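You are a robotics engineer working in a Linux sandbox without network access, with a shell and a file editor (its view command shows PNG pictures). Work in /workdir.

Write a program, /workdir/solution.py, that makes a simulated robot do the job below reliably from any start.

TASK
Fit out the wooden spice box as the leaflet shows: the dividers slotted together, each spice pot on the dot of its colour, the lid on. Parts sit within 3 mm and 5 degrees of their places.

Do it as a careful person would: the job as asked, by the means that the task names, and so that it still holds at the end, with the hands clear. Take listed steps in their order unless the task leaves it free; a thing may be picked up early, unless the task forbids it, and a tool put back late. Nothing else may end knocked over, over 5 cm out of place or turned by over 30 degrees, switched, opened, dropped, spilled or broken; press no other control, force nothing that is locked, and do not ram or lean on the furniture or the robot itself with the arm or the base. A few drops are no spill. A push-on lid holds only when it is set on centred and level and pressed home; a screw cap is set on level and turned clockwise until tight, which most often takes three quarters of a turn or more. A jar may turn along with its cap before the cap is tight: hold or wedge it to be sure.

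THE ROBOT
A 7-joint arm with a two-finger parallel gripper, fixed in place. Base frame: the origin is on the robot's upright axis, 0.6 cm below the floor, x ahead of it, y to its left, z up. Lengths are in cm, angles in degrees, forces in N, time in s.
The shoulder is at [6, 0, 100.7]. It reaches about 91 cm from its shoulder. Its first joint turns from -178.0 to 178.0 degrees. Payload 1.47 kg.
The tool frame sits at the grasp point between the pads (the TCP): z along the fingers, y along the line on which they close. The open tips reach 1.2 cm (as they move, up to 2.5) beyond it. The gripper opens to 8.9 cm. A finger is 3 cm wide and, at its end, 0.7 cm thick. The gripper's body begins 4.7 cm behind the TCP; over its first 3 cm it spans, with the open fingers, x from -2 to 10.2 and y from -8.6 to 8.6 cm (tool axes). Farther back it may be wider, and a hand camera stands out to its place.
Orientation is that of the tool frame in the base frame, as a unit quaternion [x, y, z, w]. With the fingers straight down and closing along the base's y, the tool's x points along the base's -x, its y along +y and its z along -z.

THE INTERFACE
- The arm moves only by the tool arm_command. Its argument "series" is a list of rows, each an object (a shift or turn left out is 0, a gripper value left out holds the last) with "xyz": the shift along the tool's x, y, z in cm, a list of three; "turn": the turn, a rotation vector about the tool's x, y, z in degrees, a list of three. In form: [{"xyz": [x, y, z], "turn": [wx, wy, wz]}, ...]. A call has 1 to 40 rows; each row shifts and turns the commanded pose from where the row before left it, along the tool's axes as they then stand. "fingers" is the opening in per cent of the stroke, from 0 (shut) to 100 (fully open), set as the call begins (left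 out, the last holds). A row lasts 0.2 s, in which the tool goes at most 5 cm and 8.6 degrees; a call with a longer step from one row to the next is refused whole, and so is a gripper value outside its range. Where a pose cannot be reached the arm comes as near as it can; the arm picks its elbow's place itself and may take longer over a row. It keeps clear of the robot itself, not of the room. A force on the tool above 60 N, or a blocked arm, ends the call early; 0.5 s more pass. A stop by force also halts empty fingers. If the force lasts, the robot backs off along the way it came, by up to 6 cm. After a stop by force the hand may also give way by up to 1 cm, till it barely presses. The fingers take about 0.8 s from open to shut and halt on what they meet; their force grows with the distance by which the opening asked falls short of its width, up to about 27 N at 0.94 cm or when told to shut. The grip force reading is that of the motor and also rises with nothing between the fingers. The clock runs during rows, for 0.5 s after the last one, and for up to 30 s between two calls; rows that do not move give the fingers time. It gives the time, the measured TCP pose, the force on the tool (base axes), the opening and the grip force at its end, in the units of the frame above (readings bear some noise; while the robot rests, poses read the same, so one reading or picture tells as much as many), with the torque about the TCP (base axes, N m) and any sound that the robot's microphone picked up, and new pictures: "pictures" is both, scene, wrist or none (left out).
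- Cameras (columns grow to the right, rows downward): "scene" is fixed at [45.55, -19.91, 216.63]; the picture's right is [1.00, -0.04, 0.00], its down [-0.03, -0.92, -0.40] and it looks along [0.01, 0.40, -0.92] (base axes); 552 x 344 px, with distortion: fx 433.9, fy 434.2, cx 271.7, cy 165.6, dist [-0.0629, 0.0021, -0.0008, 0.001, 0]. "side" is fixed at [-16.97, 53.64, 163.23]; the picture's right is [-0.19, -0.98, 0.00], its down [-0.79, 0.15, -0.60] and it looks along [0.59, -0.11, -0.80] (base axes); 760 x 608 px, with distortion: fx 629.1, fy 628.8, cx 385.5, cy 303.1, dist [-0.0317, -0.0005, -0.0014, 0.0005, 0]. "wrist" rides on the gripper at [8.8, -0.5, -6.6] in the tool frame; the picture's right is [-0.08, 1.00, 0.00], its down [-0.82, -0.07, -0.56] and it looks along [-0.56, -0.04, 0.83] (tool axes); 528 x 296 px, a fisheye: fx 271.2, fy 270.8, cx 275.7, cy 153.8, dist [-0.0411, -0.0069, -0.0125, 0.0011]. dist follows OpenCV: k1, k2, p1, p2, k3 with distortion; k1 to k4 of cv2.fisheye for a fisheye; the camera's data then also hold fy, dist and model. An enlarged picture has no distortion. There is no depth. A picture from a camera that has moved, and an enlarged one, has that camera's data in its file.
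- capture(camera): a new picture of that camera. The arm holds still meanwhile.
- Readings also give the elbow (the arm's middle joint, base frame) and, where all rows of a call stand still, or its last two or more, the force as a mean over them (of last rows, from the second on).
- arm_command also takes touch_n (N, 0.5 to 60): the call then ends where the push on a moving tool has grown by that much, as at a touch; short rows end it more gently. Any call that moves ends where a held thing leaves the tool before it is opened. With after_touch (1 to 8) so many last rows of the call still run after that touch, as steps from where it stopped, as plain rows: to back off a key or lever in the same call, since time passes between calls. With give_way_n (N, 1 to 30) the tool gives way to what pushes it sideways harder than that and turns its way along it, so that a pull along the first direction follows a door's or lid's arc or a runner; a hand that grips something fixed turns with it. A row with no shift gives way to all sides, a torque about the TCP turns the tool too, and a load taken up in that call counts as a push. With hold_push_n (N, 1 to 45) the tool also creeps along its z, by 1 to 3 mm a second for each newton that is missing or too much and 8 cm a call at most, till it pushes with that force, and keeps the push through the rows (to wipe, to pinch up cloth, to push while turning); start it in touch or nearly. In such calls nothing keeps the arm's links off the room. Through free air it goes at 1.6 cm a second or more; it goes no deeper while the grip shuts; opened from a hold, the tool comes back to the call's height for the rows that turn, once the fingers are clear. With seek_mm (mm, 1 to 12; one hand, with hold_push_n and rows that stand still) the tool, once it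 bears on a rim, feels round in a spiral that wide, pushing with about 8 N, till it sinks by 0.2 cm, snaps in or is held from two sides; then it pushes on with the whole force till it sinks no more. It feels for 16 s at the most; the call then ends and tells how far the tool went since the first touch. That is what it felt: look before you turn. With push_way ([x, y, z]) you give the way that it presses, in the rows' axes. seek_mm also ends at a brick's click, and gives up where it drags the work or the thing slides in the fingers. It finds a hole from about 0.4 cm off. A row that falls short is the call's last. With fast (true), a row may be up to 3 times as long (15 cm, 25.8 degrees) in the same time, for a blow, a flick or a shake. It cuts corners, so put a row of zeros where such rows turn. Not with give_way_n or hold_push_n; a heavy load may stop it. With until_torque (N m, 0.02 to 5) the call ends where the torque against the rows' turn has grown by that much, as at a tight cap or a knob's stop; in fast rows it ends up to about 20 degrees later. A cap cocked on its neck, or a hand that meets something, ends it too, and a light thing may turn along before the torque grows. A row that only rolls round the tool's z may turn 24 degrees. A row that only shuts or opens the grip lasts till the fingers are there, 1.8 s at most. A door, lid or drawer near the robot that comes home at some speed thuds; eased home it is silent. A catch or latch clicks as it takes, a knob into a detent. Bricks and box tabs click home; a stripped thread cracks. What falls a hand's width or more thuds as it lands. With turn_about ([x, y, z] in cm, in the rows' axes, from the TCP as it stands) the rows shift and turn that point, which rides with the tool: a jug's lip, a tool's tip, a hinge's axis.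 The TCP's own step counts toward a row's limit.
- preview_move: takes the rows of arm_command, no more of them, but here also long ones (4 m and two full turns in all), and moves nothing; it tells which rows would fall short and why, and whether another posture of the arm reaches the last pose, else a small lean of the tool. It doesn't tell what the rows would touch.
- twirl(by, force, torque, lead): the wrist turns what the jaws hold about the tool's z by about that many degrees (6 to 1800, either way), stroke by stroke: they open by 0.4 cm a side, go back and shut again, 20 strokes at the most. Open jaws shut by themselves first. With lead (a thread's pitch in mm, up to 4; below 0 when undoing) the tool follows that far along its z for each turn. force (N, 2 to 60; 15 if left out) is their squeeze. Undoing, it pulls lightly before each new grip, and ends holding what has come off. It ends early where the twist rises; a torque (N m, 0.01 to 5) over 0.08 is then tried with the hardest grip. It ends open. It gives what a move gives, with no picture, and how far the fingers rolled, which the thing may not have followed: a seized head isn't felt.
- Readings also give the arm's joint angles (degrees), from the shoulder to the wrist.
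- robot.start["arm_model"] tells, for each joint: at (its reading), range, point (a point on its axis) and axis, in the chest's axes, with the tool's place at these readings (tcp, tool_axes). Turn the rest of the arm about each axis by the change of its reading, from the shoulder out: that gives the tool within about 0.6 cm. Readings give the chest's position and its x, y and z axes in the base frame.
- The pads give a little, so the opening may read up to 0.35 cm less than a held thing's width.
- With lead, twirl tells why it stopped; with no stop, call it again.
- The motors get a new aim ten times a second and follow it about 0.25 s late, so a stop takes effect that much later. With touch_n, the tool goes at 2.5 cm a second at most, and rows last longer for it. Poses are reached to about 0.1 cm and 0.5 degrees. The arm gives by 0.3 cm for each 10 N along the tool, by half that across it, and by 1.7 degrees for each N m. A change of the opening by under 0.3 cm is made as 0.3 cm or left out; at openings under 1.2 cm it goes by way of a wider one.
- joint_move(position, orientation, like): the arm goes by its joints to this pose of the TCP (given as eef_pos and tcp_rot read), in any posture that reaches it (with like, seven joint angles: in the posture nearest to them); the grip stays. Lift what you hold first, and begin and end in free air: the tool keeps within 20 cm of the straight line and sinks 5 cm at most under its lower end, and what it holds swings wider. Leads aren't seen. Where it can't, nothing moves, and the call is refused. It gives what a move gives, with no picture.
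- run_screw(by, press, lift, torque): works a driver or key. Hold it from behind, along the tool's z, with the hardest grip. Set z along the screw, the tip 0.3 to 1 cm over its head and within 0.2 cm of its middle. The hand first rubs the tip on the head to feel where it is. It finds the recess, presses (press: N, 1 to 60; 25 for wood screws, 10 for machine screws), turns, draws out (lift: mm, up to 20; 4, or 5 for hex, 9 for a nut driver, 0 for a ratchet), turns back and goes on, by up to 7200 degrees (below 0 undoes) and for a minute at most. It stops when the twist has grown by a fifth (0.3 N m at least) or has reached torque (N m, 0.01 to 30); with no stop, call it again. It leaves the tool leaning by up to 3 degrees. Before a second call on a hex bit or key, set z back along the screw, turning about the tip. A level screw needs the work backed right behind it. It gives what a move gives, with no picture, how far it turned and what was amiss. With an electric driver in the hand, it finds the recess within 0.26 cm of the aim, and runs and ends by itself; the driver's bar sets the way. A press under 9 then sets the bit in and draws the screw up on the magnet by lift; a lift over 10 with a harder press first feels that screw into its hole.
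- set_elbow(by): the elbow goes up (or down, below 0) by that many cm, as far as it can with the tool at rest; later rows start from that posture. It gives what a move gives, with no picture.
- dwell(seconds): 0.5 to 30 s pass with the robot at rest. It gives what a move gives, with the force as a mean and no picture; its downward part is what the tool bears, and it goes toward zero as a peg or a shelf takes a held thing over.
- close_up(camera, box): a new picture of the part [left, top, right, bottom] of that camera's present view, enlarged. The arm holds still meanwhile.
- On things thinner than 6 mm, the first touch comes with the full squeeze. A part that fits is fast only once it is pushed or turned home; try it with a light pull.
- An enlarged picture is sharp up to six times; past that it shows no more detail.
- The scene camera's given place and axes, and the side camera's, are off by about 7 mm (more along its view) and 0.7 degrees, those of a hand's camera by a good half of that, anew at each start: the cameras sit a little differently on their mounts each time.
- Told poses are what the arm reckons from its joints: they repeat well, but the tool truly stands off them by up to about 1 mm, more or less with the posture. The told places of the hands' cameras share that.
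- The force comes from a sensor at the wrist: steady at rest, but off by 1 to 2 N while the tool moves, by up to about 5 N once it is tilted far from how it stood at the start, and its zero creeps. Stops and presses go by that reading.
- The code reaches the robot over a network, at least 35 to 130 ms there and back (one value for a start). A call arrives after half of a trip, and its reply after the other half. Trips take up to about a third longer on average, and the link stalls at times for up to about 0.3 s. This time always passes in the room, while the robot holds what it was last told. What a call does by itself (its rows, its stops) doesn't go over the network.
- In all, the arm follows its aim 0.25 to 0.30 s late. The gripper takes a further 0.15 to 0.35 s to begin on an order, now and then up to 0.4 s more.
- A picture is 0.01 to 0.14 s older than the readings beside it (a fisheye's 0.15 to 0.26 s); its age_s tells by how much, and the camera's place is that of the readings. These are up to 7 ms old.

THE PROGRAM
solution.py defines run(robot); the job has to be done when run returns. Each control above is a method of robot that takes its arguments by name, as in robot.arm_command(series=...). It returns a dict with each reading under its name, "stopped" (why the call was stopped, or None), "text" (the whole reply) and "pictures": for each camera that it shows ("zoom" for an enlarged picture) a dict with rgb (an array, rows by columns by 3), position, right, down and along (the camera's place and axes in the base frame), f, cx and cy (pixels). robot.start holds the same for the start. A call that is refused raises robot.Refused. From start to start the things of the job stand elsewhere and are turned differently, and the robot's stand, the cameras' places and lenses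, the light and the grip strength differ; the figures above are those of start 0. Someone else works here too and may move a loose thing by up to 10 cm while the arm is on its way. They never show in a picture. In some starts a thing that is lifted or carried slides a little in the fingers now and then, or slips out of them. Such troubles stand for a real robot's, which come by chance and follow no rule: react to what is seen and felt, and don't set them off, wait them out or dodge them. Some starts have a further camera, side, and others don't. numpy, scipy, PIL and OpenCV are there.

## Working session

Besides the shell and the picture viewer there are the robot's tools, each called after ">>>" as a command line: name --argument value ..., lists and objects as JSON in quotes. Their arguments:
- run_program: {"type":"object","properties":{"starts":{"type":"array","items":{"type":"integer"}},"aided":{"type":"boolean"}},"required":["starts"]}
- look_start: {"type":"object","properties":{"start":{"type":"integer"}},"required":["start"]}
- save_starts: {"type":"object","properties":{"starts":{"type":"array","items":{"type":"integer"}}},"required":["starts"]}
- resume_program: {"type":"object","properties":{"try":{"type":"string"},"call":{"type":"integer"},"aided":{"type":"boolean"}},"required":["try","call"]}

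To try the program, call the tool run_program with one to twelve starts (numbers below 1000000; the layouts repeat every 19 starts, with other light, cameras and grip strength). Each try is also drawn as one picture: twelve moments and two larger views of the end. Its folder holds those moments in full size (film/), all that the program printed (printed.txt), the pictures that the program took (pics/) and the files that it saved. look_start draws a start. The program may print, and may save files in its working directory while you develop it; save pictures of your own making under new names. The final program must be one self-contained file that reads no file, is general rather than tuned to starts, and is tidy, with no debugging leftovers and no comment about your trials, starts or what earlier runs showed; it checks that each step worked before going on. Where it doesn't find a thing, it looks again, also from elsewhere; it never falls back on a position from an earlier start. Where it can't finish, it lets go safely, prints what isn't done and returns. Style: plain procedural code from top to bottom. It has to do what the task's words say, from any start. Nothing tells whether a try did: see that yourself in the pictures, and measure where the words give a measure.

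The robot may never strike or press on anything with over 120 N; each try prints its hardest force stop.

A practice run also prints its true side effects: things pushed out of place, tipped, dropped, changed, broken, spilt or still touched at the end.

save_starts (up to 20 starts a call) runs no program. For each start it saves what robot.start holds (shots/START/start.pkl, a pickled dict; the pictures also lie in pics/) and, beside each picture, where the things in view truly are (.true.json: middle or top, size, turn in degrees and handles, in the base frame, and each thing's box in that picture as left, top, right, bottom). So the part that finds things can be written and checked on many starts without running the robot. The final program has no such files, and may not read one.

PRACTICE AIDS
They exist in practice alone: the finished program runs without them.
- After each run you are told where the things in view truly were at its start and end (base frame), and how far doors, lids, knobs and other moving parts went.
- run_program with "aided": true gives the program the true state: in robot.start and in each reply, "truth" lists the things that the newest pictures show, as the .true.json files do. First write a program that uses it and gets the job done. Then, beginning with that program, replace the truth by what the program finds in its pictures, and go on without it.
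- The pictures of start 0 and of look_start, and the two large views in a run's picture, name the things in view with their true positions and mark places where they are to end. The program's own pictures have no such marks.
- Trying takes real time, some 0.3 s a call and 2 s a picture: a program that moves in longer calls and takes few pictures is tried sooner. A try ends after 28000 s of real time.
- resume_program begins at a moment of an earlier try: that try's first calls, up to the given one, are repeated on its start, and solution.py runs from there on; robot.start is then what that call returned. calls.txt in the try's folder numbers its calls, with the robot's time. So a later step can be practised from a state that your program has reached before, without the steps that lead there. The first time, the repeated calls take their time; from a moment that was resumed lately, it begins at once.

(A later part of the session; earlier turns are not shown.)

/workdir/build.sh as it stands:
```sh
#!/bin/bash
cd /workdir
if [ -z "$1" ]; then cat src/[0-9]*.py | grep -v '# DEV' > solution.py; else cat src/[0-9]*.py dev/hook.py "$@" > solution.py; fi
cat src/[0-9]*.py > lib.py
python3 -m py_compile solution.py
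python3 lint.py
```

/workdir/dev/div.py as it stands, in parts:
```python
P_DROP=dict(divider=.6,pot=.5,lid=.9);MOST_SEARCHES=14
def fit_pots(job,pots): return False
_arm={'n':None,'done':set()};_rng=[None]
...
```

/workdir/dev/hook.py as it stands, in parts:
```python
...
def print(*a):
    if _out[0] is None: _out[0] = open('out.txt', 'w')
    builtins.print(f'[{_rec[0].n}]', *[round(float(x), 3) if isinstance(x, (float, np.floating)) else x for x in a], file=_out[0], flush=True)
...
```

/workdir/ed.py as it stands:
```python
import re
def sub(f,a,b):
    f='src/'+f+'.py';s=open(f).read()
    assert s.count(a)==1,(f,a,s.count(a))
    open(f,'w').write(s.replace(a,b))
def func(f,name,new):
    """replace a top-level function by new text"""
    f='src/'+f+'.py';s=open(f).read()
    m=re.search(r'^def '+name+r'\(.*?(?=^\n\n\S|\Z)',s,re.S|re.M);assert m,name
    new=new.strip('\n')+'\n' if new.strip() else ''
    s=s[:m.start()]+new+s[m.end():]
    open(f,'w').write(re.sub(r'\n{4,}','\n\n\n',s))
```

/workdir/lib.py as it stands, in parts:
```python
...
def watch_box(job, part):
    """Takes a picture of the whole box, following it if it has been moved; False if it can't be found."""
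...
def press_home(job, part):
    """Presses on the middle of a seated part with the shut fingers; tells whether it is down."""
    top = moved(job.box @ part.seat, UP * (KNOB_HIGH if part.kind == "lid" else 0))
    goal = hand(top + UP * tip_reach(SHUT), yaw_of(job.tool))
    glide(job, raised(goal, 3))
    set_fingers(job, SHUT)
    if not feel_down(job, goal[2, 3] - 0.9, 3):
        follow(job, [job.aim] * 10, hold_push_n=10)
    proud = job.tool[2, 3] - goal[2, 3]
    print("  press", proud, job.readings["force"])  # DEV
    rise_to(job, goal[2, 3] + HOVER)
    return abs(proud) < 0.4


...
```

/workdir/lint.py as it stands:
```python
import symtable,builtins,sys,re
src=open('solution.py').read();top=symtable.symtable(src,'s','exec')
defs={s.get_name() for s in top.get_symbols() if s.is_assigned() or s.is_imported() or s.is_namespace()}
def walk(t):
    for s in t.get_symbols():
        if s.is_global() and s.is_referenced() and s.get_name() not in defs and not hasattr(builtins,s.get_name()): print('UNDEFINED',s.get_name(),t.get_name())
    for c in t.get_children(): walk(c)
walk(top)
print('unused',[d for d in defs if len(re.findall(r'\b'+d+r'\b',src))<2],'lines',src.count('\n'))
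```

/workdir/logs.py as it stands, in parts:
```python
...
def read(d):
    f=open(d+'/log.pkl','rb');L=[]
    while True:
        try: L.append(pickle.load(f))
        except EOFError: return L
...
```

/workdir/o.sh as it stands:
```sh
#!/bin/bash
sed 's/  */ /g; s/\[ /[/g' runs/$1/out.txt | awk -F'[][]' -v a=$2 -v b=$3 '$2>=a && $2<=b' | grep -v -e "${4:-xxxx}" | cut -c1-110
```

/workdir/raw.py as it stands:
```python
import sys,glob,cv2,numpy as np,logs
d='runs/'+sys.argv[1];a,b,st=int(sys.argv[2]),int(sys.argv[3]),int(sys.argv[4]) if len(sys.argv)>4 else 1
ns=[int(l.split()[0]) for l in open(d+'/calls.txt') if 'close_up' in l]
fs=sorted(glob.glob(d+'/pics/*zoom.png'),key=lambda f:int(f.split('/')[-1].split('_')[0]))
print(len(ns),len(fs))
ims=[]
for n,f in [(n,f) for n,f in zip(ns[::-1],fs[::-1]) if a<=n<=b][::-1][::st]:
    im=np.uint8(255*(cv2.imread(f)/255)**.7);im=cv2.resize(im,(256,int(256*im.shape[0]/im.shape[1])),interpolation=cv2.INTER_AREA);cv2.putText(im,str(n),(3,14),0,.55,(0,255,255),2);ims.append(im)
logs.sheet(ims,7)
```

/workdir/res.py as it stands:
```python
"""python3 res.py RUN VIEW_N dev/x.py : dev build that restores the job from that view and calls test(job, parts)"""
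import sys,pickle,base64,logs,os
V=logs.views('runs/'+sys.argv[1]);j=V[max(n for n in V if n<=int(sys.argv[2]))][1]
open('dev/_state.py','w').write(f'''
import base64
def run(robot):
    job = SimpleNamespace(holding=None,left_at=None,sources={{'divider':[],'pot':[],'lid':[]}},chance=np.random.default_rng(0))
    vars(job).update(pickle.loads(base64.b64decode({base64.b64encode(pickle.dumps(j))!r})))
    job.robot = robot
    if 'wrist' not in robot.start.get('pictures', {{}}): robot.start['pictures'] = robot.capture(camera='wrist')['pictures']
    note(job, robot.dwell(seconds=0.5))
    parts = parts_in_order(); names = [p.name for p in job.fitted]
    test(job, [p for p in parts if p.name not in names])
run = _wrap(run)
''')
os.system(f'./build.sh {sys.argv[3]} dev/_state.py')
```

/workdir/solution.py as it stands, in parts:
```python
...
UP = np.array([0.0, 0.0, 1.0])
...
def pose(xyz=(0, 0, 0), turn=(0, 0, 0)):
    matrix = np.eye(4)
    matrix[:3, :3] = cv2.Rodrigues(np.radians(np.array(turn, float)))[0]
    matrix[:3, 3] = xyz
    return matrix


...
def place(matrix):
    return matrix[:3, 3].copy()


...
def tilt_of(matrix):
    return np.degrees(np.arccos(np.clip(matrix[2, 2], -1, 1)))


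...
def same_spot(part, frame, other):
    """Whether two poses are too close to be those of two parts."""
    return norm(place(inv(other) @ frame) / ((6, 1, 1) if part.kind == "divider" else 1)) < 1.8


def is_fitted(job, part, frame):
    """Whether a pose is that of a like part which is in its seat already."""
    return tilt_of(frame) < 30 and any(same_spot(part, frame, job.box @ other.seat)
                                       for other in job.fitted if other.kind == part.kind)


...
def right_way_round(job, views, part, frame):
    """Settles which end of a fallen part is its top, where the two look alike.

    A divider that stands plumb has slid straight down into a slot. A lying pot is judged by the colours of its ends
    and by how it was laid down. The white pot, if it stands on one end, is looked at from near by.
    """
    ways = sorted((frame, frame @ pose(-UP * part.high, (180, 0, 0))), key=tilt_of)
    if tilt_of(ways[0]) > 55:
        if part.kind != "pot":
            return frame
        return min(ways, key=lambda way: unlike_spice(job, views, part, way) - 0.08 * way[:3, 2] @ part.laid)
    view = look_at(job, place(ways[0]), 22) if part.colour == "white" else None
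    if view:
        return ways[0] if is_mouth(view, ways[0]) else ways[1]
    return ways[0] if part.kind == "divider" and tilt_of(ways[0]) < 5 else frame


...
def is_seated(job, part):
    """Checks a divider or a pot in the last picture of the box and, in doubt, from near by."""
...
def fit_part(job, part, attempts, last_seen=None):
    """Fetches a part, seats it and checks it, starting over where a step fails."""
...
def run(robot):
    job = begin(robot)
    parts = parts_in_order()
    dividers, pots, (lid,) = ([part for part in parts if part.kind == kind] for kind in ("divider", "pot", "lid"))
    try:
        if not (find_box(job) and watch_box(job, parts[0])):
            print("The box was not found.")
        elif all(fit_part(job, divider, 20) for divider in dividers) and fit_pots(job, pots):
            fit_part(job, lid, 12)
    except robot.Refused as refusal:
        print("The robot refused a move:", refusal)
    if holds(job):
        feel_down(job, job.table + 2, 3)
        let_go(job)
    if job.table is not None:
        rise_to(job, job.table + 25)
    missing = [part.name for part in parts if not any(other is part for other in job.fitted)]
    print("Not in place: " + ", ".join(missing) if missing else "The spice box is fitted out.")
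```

>>> run_program --starts '[5060,5065,5068,5072]' --aided true

```text
start 5060: the program ran to its end; ended at 762 s after 349 calls; force stops 0; side effects: none; picture: runs/036_start5060/film.png
truly, at the start (base frame, cm): wooden spice box middle [55.3, 21.9, 76.9], turned -49.0 degrees; pale divider middle [60.5, -12.4, 77.0], turned 129.0 degrees; dark divider middle [65.8, -8.1, 77.0], turned 129.0 degrees; pale divider middle [68.4, -6.0, 77.0], turned 129.0 degrees; dark divider middle [63.1, -10.2, 77.0], turned 129.0 degrees; yellow spice pot middle [37.5, 45.3, 77.5], turned 153.0 degrees; red spice pot middle [20.5, 43.2, 77.5], turned -12.0 degrees; green spice pot middle [38.1, 36.1, 77.5], turned -108.0 degrees; black spice pot middle [29.4, 29.5, 77.5], turned 130.0 degrees; white spice pot middle [44.4, 40.4, 77.5], turned -63.0 degrees; brown spice pot middle [25.7, 36.1, 77.5], turned -42.0 degrees; pink spice pot middle [34.7, 52.0, 77.5], turned 39.0 degrees; orange spice pot middle [31.9, 40.3, 77.5], turned 26.0 degrees; purple spice pot middle [27.3, 48.1, 77.5], turned 130.0 degrees; spice box lid middle [83.5, 4.6, 78.1], turned -37.0 degrees; white parts tray middle [32.9, 40.5, 75.5], turned -51.0 degrees
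truly, at the end (base frame, cm): wooden spice box middle [55.8, 23.6, 76.9], turned -48.0 degrees; pale divider middle [53.4, 21.4, 77.2], turned 132.0 degrees; dark divider middle [58.1, 21.1, 77.2], turned -138.0 degrees; pale divider middle [58.4, 25.8, 77.2], turned -48.0 degrees; dark divider middle [53.6, 26.1, 77.2], turned -138.0 degrees; yellow spice pot middle [37.5, 45.3, 77.5], turned 153.0 degrees; red spice pot middle [20.5, 43.2, 77.5], turned -12.0 degrees; green spice pot middle [38.1, 36.1, 77.5], turned -108.0 degrees; black spice pot middle [29.4, 29.5, 77.5], turned 130.0 degrees; white spice pot middle [44.4, 40.4, 77.5], turned -63.0 degrees; brown spice pot middle [25.7, 36.1, 77.5], turned -42.0 degrees; pink spice pot middle [34.7, 52.0, 77.5], turned 39.0 degrees; orange spice pot middle [31.9, 40.3, 77.5], turned 26.0 degrees; purple spice pot middle [27.3, 48.1, 77.5], turned 130.0 degrees; spice box lid middle [84.2, 5.4, 78.1], turned -40.0 degrees; white parts tray middle [32.9, 40.5, 75.5], turned -51.0 degrees

start 5065: the program ran to its end; ended at 640 s after 290 calls; force stops 0; side effects: none; picture: runs/036_start5065/film.png
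truly, at the start (base frame, cm): wooden spice box middle [48.5, -25.5, 76.6], turned -92.0 degrees; pale divider middle [31.5, -50.0, 76.7], turned 85.0 degrees; dark divider middle [38.3, -49.6, 76.7], turned -95.0 degrees; pale divider middle [34.9, -49.3, 76.7], turned -95.0 degrees; dark divider middle [41.7, -49.9, 76.7], turned -95.0 degrees; yellow spice pot middle [53.5, 4.4, 77.2], turned -12.0 degrees; red spice pot middle [44.5, 13.9, 77.2], turned -87.0 degrees; green spice pot middle [45.0, 0.0, 77.2], turned -153.0 degrees; black spice pot middle [34.8, -2.3, 77.2], turned -123.0 degrees; white spice pot middle [45.4, 7.4, 77.2], turned -24.0 degrees; brown spice pot middle [37.5, 16.7, 77.2], turned 48.0 degrees; pink spice pot middle [51.5, -3.6, 77.2], turned 96.0 degrees; orange spice pot middle [53.1, 11.6, 77.2], turned -149.0 degrees; purple spice pot middle [35.2, 8.2, 77.2], turned -3.0 degrees; spice box lid middle [60.5, -54.7, 77.8], turned -91.0 degrees; divider rest middle [36.6, -49.4, 75.4], turned -95.0 degrees
truly, at the end (base frame, cm): wooden spice box middle [48.5, -25.5, 76.6], turned -92.0 degrees; pale divider middle [45.2, -25.4, 76.9], turned 88.0 degrees; dark divider middle [48.4, -28.9, 76.9], turned 178.0 degrees; pale divider middle [51.9, -25.7, 76.9], turned 88.0 degrees; dark divider middle [48.7, -22.2, 76.9], turned -2.0 degrees; yellow spice pot middle [53.5, 4.4, 77.2], turned -12.0 degrees; red spice pot middle [44.5, 13.9, 77.2], turned -87.0 degrees; green spice pot middle [45.0, 0.0, 77.2], turned -153.0 degrees; black spice pot middle [34.8, -2.3, 77.2], turned -123.0 degrees; white spice pot middle [45.4, 7.4, 77.2], turned -24.0 degrees; brown spice pot middle [37.5, 16.7, 77.2], turned 48.0 degrees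; pink spice pot middle [51.5, -3.6, 77.2], turned 96.0 degrees; orange spice pot middle [53.1, 11.6, 77.2], turned -149.0 degrees; purple spice pot middle [35.2, 8.2, 77.2], turned -3.0 degrees; spice box lid middle [60.5, -54.7, 77.8], turned -91.0 degrees; divider rest middle [36.6, -49.4, 75.4], turned -95.0 degrees

start 5068: the program ran to its end; ended at 734 s after 321 calls; force stops 0; side effects: none; picture: runs/036_start5068/film.png
truly, at the start (base frame, cm): wooden spice box middle [47.1, -20.8, 76.0], turned -86.0 degrees; pale divider middle [30.2, -49.0, 76.1], turned 101.0 degrees; dark divider middle [36.9, -47.7, 76.1], turned -79.0 degrees; pale divider middle [33.6, -48.4, 76.1], turned -79.0 degrees; dark divider middle [40.2, -47.0, 76.1], turned 101.0 degrees; yellow spice pot middle [46.6, 19.5, 76.6], turned 18.0 degrees; red spice pot middle [52.6, 4.5, 76.6], turned 61.0 degrees; green spice pot middle [44.1, 10.4, 76.6], turned -132.0 degrees; black spice pot middle [44.9, 1.6, 76.6], turned 35.0 degrees; white spice pot middle [52.1, 12.9, 76.6], turned -171.0 degrees; brown spice pot middle [52.8, 21.5, 76.6], turned -136.0 degrees; pink spice pot middle [35.4, 11.9, 76.6], turned -30.0 degrees; orange spice pot middle [35.5, 1.0, 76.6], turned -85.0 degrees; purple spice pot middle [36.0, 18.8, 76.6], turned -20.0 degrees; spice box lid middle [56.9, -47.9, 77.2], turned -88.0 degrees; tumbler middle [53.6, 40.6, 78.6], turned -143.0 degrees
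truly, at the end (base frame, cm): wooden spice box middle [47.0, -20.8, 76.0], turned -86.0 degrees; pale divider middle [40.8, -21.2, 75.1], turned 92.0 degrees; dark divider middle [46.8, -17.4, 76.6], turned -176.0 degrees; pale divider middle [43.7, -21.1, 76.3], turned 94.0 degrees; dark divider middle [47.3, -24.1, 76.6], turned -176.0 degrees; yellow spice pot middle [46.6, 19.5, 76.6], turned 18.0 degrees; red spice pot middle [52.6, 4.5, 76.6], turned 61.0 degrees; green spice pot middle [44.1, 10.4, 76.6], turned -132.0 degrees; black spice pot middle [44.9, 1.6, 76.6], turned 35.0 degrees; white spice pot middle [52.1, 12.9, 76.6], turned -171.0 degrees; brown spice pot middle [52.8, 21.5, 76.6], turned -136.0 degrees; pink spice pot middle [35.4, 11.9, 76.6], turned -30.0 degrees; orange spice pot middle [35.5, 1.0, 76.6], turned -85.0 degrees; purple spice pot middle [36.0, 18.8, 76.6], turned -20.0 degrees; spice box lid middle [58.9, -56.1, 77.2], turned -89.0 degrees; white parts tray middle [45.0, 11.1, 74.6], turned -90.0 degrees

start 5072: the program ran to its end; ended at 332 s after 173 calls; force stops 0; side effects: none; picture: runs/036_start5072/film.png
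truly, at the start (base frame, cm): wooden spice box middle [55.2, 31.2, 76.1], turned -45.0 degrees; pale divider middle [65.4, 1.7, 76.2], turned -46.0 degrees; dark divider middle [70.3, 6.5, 76.2], turned -46.0 degrees; pale divider middle [67.9, 4.1, 76.2], turned 134.0 degrees; dark divider middle [63.0, -0.6, 76.2], turned 134.0 degrees; yellow spice pot middle [26.0, 44.2, 76.7], turned 139.0 degrees; red spice pot middle [31.5, 49.9, 76.7], turned 160.0 degrees; green spice pot middle [29.3, 56.5, 76.7], turned -122.0 degrees; black spice pot middle [36.3, 55.9, 76.7], turned 92.0 degrees; white spice pot middle [43.2, 50.6, 76.7], turned 8.0 degrees; brown spice pot middle [36.5, 44.9, 76.7], turned 11.0 degrees; pink spice pot middle [34.4, 63.3, 76.7], turned -97.0 degrees; orange spice pot middle [31.9, 40.8, 76.7], turned -171.0 degrees; purple spice pot middle [20.3, 49.7, 76.7], turned 46.0 degrees; spice box lid middle [83.9, 17.0, 77.4], turned -46.0 degrees; white parts tray middle [32.8, 50.5, 74.8], turned -49.0 degrees
truly, at the end (base frame, cm): wooden spice box middle [55.3, 31.4, 76.1], turned -45.0 degrees; pale divider middle [53.1, 29.0, 76.4], turned -45.0 degrees; dark divider middle [57.8, 29.0, 76.4], turned 45.0 degrees; pale divider middle [57.7, 33.8, 76.4], turned 135.0 degrees; dark divider middle [53.0, 33.8, 76.4], turned -134.0 degrees; yellow spice pot middle [26.0, 44.2, 76.7], turned 139.0 degrees; red spice pot middle [31.5, 49.9, 76.7], turned 160.0 degrees; green spice pot middle [29.3, 56.5, 76.7], turned -122.0 degrees; black spice pot middle [36.3, 55.9, 76.7], turned 92.0 degrees; white spice pot middle [43.2, 50.6, 76.7], turned 8.0 degrees; brown spice pot middle [36.5, 44.9, 76.7], turned 11.0 degrees; pink spice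 pot middle [34.4, 63.3, 76.7], turned -97.0 degrees; orange spice pot middle [31.9, 40.8, 76.7], turned -171.0 degrees; purple spice pot middle [20.3, 49.7, 76.7], turned 46.0 degrees; spice box lid middle [83.9, 17.0, 77.4], turned -46.0 degrees; white parts tray middle [32.8, 50.5, 74.8], turned -49.0 degrees
```

```bash
cd /workdir && ./build.sh; python3 score.py 036 | cut -c1-900; awk 'length>120' solution.py
```

```text
unused ['run'] lines 1598
036_start5060 {'divider': 0.11, 'pot': 44.01, 'lid': 33.81} reach 0 ['INJ pale [-3.4,5.4,2.0]t89@37', 'fallen back pale divider 90@60', 'scoop 0.67@83', 'block back pale divider@89:2.831', 'rubbed back pale divider 0.291@91', 'INJ pale [0.2,-5.3,1.3]t0@119', 'fallen front pale divider 1@142', 'INJ dark [16.8,-9.2,0.8]t142@182', 'fallen left dark divider 144@204', 'drag [-4.69  0.22  0.67]@204', 'fallen left dark divider 115@231', 'missed left dark divider@236', 'missed left dark divider@245', 'refind@250', 'fallen left dark divider 81@273', 'scoop 0.64@295'] [349] Not in place: yellow pot, red pot, green pot
036_start5065 {'divider': 0.1, 'pot': 50.07, 'lid': 31.66} reach 0 ['refused@2', 'INJ pale [8.5,-3.1,3.1]t90@40', 'fallen back pale divider 91@62', 'scoop 0.6@84', 'INJ pale [1.3,-6.1,3.1]t10@117', 'fallen front pale divider 10@140', 'INJ dark [14.5,-7.1,0.1]t90@212', 'fallen right dark divider 86@235', 'missed right dark divider@240', 'missed right dark divider@248', 'scoop 0.6@274'] [290] Not in place: yellow pot, red pot, green pot
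036_start5068 {'divider': 6.66, 'pot': 49.27, 'lid': 37.33} reach 0 ['INJ pale [16.4,-7.0,2.0]t88@39', 'fallen back pale divider 85@61', 'scoop 0.61@83', 'INJ pale [2.4,-6.9,3.3]t11@116', 'fallen front pale divider 0@139', 'INJ dark [-0.3,-0.7,2.7]t92@181', 'fallen left dark divider 94@204', 'scoop 0.61@226', 'INJ dark [16.0,-5.5,-0.1]t73@259', 'fallen right dark divider 80@281', 'scoop 0.61@303'] [321] Not in place: yellow pot, red pot, green pot
036_start5072 {'divider': 0.14, 'pot': 44.77, 'lid': 32.1} reach 0 ['INJ pale [16.1,-9.6,3.5]t12@66', 'fallen front pale divider 12@88'] [173] Not in place: yellow pot, red pot, green pot
```

```bash
cd /workdir && ./o.sh 036_start5068 116 165 "pots \| box \|off"; python3 raw.py 036_start5068 118 165 2 >/dev/null
```

```text
[116] EVENT INJ pale [2.4,-6.9,3.3]t11
[119] PART front pale divider 1 266.2
[139] dividers [0.83, 0.81, 0.3]
[139] dividers [0.68, 0.65, 0.61]
[139] fallen 24.7/5.5/1.0t180 24.4/5.0/1.0t11 17.6/5.2/1.0t6 16.4/-0.3/0.8t178
[139] EVENT fallen front pale divider 0
[144] reach 0.079
[145] grip 0.61 [-1.02 -0. 0.55] 0.335 [-0.4, 0.0, 0.2]
[149] see front pale divider 0.967 [0.27 0.01 0. ] [0. -0. -0.4]
[151] see front pale divider 0.811 [0. -0.01 0. ] [0. -0. 0.05]
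[153] see front pale divider 0.811 [0. 0. 0.] [-0. -0. -0.]
[154] down -0.046 [-0.4, -0.1, 0.1] [0.01, -0.04, 0.0]
[160] press -0.055 [-1.9, 1.0, 11.8]
[164] see front pale divider 0.85 [0. 0.06 0. ] [0. 0. -0.01]
[164] PART left dark divider 0 379.3
```

View /workdir/pics/m.png

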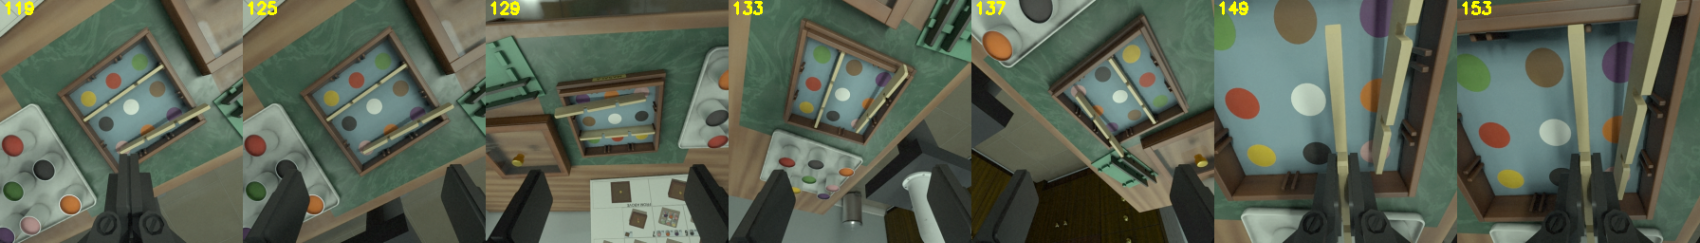

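```bash
cd /workdir && ./o.sh 036_start5068 39 104 "pots \| box \|off\|dividers"; ./o.sh 036_start5068 226 321 "pots \| box \|off\|dividers\|see \|reach\|grip\|set down"; python3 - <<'EOF'
import logs,numpy as np
L=logs.read('runs/036_start5068')
last=None
for i in (39,61,66,72,74,80,81,83,90,100,116,139,164,240,321):
    T=L[i][2].get('truth',[])
    print(i,[(t['name'][0],*t['centre'],t['tilt']) for t in T if t['name'].endswith('divider') and t['centre'][1]>-45])
EOF
python3 raw.py 036_start5068 48 62 1 >/dev/null
```

```text
[39] EVENT INJ pale [16.4,-7.0,2.0]t88
[42] PART back pale divider 1 78.4
[61] fallen 33.6/7.1/1.0t85 19.2/3.6/0.9t153 17.9/-0.7/0.9t180 16.3/3.7/1.0t79
[61] EVENT fallen back pale divider 85
[66] reach 0.066
[67] grip 2.99 [5.37 -1.5 1.23] 25.494 [-0.6, -0.4, 1.8]
[73] set down True 0.16 [-43.7, 22.9, 27.5, 121.5, -27.6, 31.2, -134.9]
[83] EVENT scoop 0.61
[86] see back pale divider 0.948 [0.06 0.01 0. ] [0. -0. -0.2]
[88] see back pale divider 0.825 [-0. -0. 0.] [-0. 0. 0.03]
[89] down -0.019 [-0.1, -0.1, 0.9] [-0.08, 0.0, -0.01]
[95] press -0.065 [-2.7, 1.9, 9.7]
[99] see back pale divider 0.904 [-0.3 -0.07 0. ] [0. 0. -0.]
[99] PART front pale divider 0 229.7
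[101] see front pale divider 0.918 [-0.17 0.07 0. ] [0. 0. 0.54]
[104] see front pale divider 0.923 [0.01 0.03 -0.08] [0. 0. 0.02]
[226] EVENT scoop 0.61
[232] down 0.581 [0.0, -0.3, 0.1] [0.06, 0.01, 0.0]
[238] press 0.355 [-2.1, 0.1, 10.1]
[242] PART right dark divider 0 559.8
[259] EVENT INJ dark [16.0,-5.5,-0.1]t73
[262] PART right dark divider 1 593.5
[281] fallen 25.1/4.1/1.0t80 13.5/3.1/1.0t81 13.1/0.8/-0.4t179 12.5/0.9/1.0t22
[281] EVENT fallen right dark divider 80
[303] EVENT scoop 0.61
[311] down 0.541 [-0.5, -0.4, 0.3] [0.06, -0.05, -0.01]
[317] press 0.335 [-2.6, 1.0, 11.2]
[321] Not in place: yellow pot, red pot, green pot, black pot, white pot, brown pot, pink pot, orange pot, pur
39 [('p', 41.4, -37.6, 76.8, 88)]
61 [('p', 41.4, -37.6, 76.8, 88)]
66 [('p', 41.4, -37.6, 76.8, 88)]
72 [('p', 53.0, -12.4, 81.4, 93)]
74 [('p', 53.1, -12.4, 78.3, 90)]
80 [('p', 53.1, -12.4, 78.3, 90)]
81 [('p', 53.3, -12.3, 78.7, 74)]
83 [('p', 53.1, -12.3, 79.7, 45)]
90 [('p', 50.4, -20.5, 76.3, 0)]
100 [('p', 50.4, -20.5, 76.3, 0)]
116 [('p', 40.4, -23.7, 78.1, 11), ('p', 50.4, -20.5, 76.3, 0)]
139 [('p', 40.4, -23.7, 78.1, 11), ('p', 50.4, -20.5, 76.3, 0)]
164 [('p', 40.3, -23.6, 78.1, 11), ('p', 43.6, -21.0, 76.3, 0)]
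240 [('p', 40.8, -21.2, 75.1, 90), ('d', 46.8, -17.4, 76.6, 2), ('p', 43.6, -21.1, 76.3, 0)]
321 [('p', 40.8, -21.2, 75.1, 90), ('d', 46.8, -17.4, 76.6, 2), ('p', 43.7, -21.1, 76.3, 0), ('d', 47.3, -24.1, 76.6, 2)]
```

View /workdir/pics/m.png

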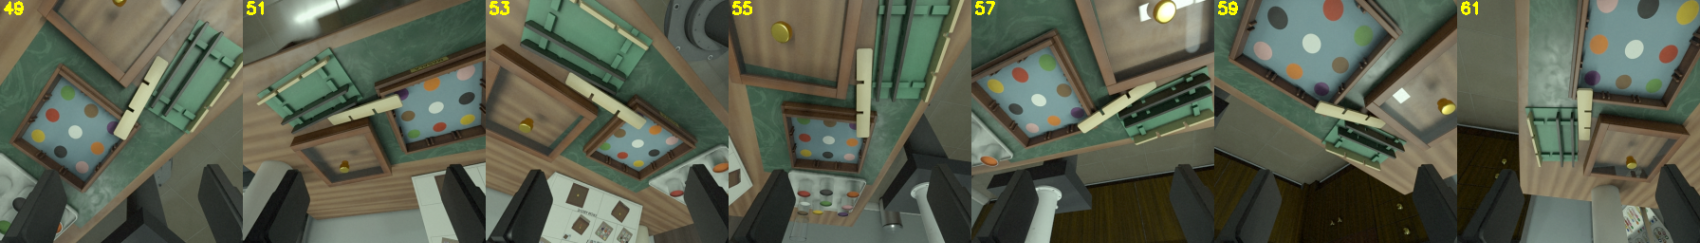

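```bash
cd /workdir && cat > /tmp/e.py <<'EOF'
from ed import *
func('40_parts','is_fitted','''
def both_ways_up(part, frame):
    """A pose and the same pose turned over; the more upright one comes first."""
    return sorted((frame, frame @ pose(-UP * part.high, (180, 0, 0))), key=tilt_of)


def is_fitted(job, part, frame):
    """Whether a pose, either way up, is that of a like part which is in its seat already."""
    frame, _ = both_ways_up(part, frame)
    return tilt_of(frame) < 30 and any(same_spot(part, frame, job.box @ other.seat)
                                       for other in job.fitted if other.kind == part.kind)
''')
sub('45_fallen',"    ways = sorted((frame, frame @ pose(-UP * part.high, (180, 0, 0))), key=tilt_of)\n","    ways = both_ways_up(part, frame)\n")
func('80_begin','fit_pots','''
def still_missing(job, parts):
    return [part.name for part in parts if not any(other is part for other in job.fitted)]


def fit_group(job, parts, attempts):
    """Fits some like parts. Then it goes over them again, for those that were hemmed in or have been jolted since."""
    for _ in range(4):
        troubles = 0
        for part in parts:
            was_in = not still_missing(job, [part])
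            job.fitted = [other for other in job.fitted if other is not part]
            if was_in and is_seated(job, part):
                job.fitted.append(part)
            else:
                print("EVENT again", part.name) if was_in else None  # DEV
                troubles += 1
                fit_part(job, part, attempts, place(job.box @ part.seat) if was_in else None)
        if not troubles:
            break
    return not still_missing(job, parts)
''')
sub('80_begin','''    dividers, pots, (lid,) = ([part for part in parts if part.kind == kind] for kind in ("divider", "pot", "lid"))
''','''    pale, dark, pots, (lid,) = ([part for part in parts if group in (part.colour, part.kind)]
                                for group in ("pale", "dark", "pot", "lid"))
''')
sub('80_begin',"all(fit_part(job, divider, 20) for divider in dividers) and fit_pots(job, pots):","fit_group(job, pale, 20) and fit_group(job, dark, 20) and fit_group(job, pots, 8):")
sub('80_begin',"    missing = [part.name for part in parts if not any(other is part for other in job.fitted)]\n","    missing = still_missing(job, parts)\n")
EOF
PYTHONPATH=. python3 /tmp/e.py && sed -i 's/^def fit_pots(job,pots): return False/_fg=fit_group\ndef fit_group(job,p,a): return p[0].kind!="pot" and _fg(job,p,a)/' dev/div.py && ./build.sh && awk 'length>120' solution.py
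cat runs/0{11,12,13,14,15,16,17,18,19,2,3}*/out.txt 2>/dev/null | awk '$2=="press"{print $3}' | python3 -c "
import sys,numpy as np
v=np.array([float(x) for x in sys.stdin]);print(len(v),np.percentile(v,[0,1,5,50,95]).round(2),np.sort(v[v>.1]))"
```

```text
unused ['run'] lines 1609
267 [-0.23 -0.22 -0.15 -0.05  0.04] [0.108 0.118 0.128 0.148 0.335 0.355 1.328]
```

```bash
cd /workdir && cat > /tmp/e.py <<'EOF'
from ed import *
sub('50_handle',"    return abs(proud) < 0.4\n","    return -0.4 < proud < 0.28\n")
EOF
PYTHONPATH=. python3 /tmp/e.py && cat > dev/x.py <<'EOF'
MOST_SEARCHES=9
def test(job,parts):
    job.searches=0
    for p in job.fitted: p.pictures=[]
    watch_box(job,job.fitted[-1])
    print(fit_group(job,list(job.fitted),20) and fit_group(job,parts[:2],20))
EOF
python3 res.py 036_start5068 166 dev/x.py; sed -n '164,167p' runs/036_start5068/calls.txt
```

```text
unused ['_views'] lines 1709
164 379.4 s close_up
165 382.5 s arm_command
166 382.6 s close_up
167 385.5 s arm_command
```

>>> resume_program --try "036_start5068" --call 164 --aided true

```text
start 5068: the program ran to its end; ended at 596 s after 109 calls; force stops 0; side effects: none; picture: runs/037_start5068/film.png
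truly, at the start (base frame, cm): wooden spice box middle [47.1, -20.8, 76.0], turned -86.0 degrees; pale divider middle [30.2, -49.0, 76.1], turned 101.0 degrees; dark divider middle [36.9, -47.7, 76.1], turned -79.0 degrees; pale divider middle [33.6, -48.4, 76.1], turned -79.0 degrees; dark divider middle [40.2, -47.0, 76.1], turned 101.0 degrees; yellow spice pot middle [46.6, 19.5, 76.6], turned 18.0 degrees; red spice pot middle [52.6, 4.5, 76.6], turned 61.0 degrees; green spice pot middle [44.1, 10.4, 76.6], turned -132.0 degrees; black spice pot middle [44.9, 1.6, 76.6], turned 35.0 degrees; white spice pot middle [52.1, 12.9, 76.6], turned -171.0 degrees; brown spice pot middle [52.8, 21.5, 76.6], turned -136.0 degrees; pink spice pot middle [35.4, 11.9, 76.6], turned -30.0 degrees; orange spice pot middle [35.5, 1.0, 76.6], turned -85.0 degrees; purple spice pot middle [36.0, 18.8, 76.6], turned -20.0 degrees; spice box lid middle [56.9, -47.9, 77.2], turned -88.0 degrees; tumbler middle [53.6, 40.6, 78.6], turned -143.0 degrees
truly, at the end (base frame, cm): wooden spice box middle [47.1, -20.8, 76.0], turned -86.0 degrees; pale divider middle [50.4, -20.6, 76.3], turned 94.0 degrees; dark divider middle [46.9, -17.5, 76.3], turned 4.0 degrees; pale divider middle [43.8, -21.1, 76.3], turned 94.0 degrees; dark divider middle [47.4, -24.2, 76.3], turned -176.0 degrees; yellow spice pot middle [46.6, 19.5, 76.6], turned 18.0 degrees; red spice pot middle [52.6, 4.5, 76.6], turned 61.0 degrees; green spice pot middle [44.1, 10.4, 76.6], turned -132.0 degrees; black spice pot middle [44.9, 1.6, 76.6], turned 35.0 degrees; white spice pot middle [52.1, 12.9, 76.6], turned -171.0 degrees; brown spice pot middle [52.8, 21.5, 76.6], turned -136.0 degrees; pink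 spice pot middle [35.4, 11.9, 76.6], turned -30.0 degrees; orange spice pot middle [35.5, 1.0, 76.6], turned -85.0 degrees; purple spice pot middle [36.0, 18.8, 76.6], turned -20.0 degrees; spice box lid middle [56.9, -47.9, 77.2], turned -88.0 degrees; white parts tray middle [45.0, 11.1, 74.6], turned -90.0 degrees
```

```bash
cd /workdir && ./build.sh; python3 score.py 037 | cut -c1-600; ./o.sh 037_start5068 0 300 "pots \| box \|off\|dividers\|reach\|grip\|set down" | head -14
```

```text
unused ['run'] lines 1609
037_start5068 {'divider': 0.09, 'pot': 49.26, 'lid': 28.91} reach 0 ['doubt back pale divider@4', 'again back pale divider@6', 'fallen back pale divider 12@22'] [109] True
[1] !! ['taken']
[4] see back pale divider 0.43
[4] EVENT doubt back pale divider
[6] see back pale divider 0.43
[6] EVENT again back pale divider
[6] PART back pale divider 0 385.0
[22] fallen 18.6/4.6/0.0t12 14.4/0.5/0.0t174 13.9/4.0/0.0t96 13.9/4.2/0.0t150
[22] EVENT fallen back pale divider 12
[32] see back pale divider 0.999 [0.1 0.02 0. ] [0. -0. -0.26]
[34] see back pale divider 0.944 [-0. -0. -0.] [0. 0. 0.]
[35] down -0.016 [-0.3, 0.0, 2.6] [-0.13, -0.03, -0.01]
[41] press -0.055 [-1.9, -0.3, 8.3]
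[45] see back pale divider 0.904 [-0.3 -0.04 0. ] [0. 0. 0.01]
[45] see front pale divider 0.903 [0.31 0.06 0. ] [0. 0. -0.01]
```

```bash
cd /workdir && ./build.sh && md5sum solution.py && cp solution.py /tmp/solution_b.py; echo "long/DEV/print/open:"; awk 'length>120' solution.py | wc -l; grep -n "DEV\|truth\|EVENT\|open(\|pickle" solution.py; grep -n "print(" solution.py
```

```text
unused ['run'] lines 1609
43af46af881c9fadabc5a30d4c407f4a  solution.py
long/DEV/print/open:
0
1598:            print("The box was not found.")
1602:        print("The robot refused a move:", refusal)
1609:    print("Not in place: " + ", ".join(missing) if missing else "The spice box is fitted out.")
```

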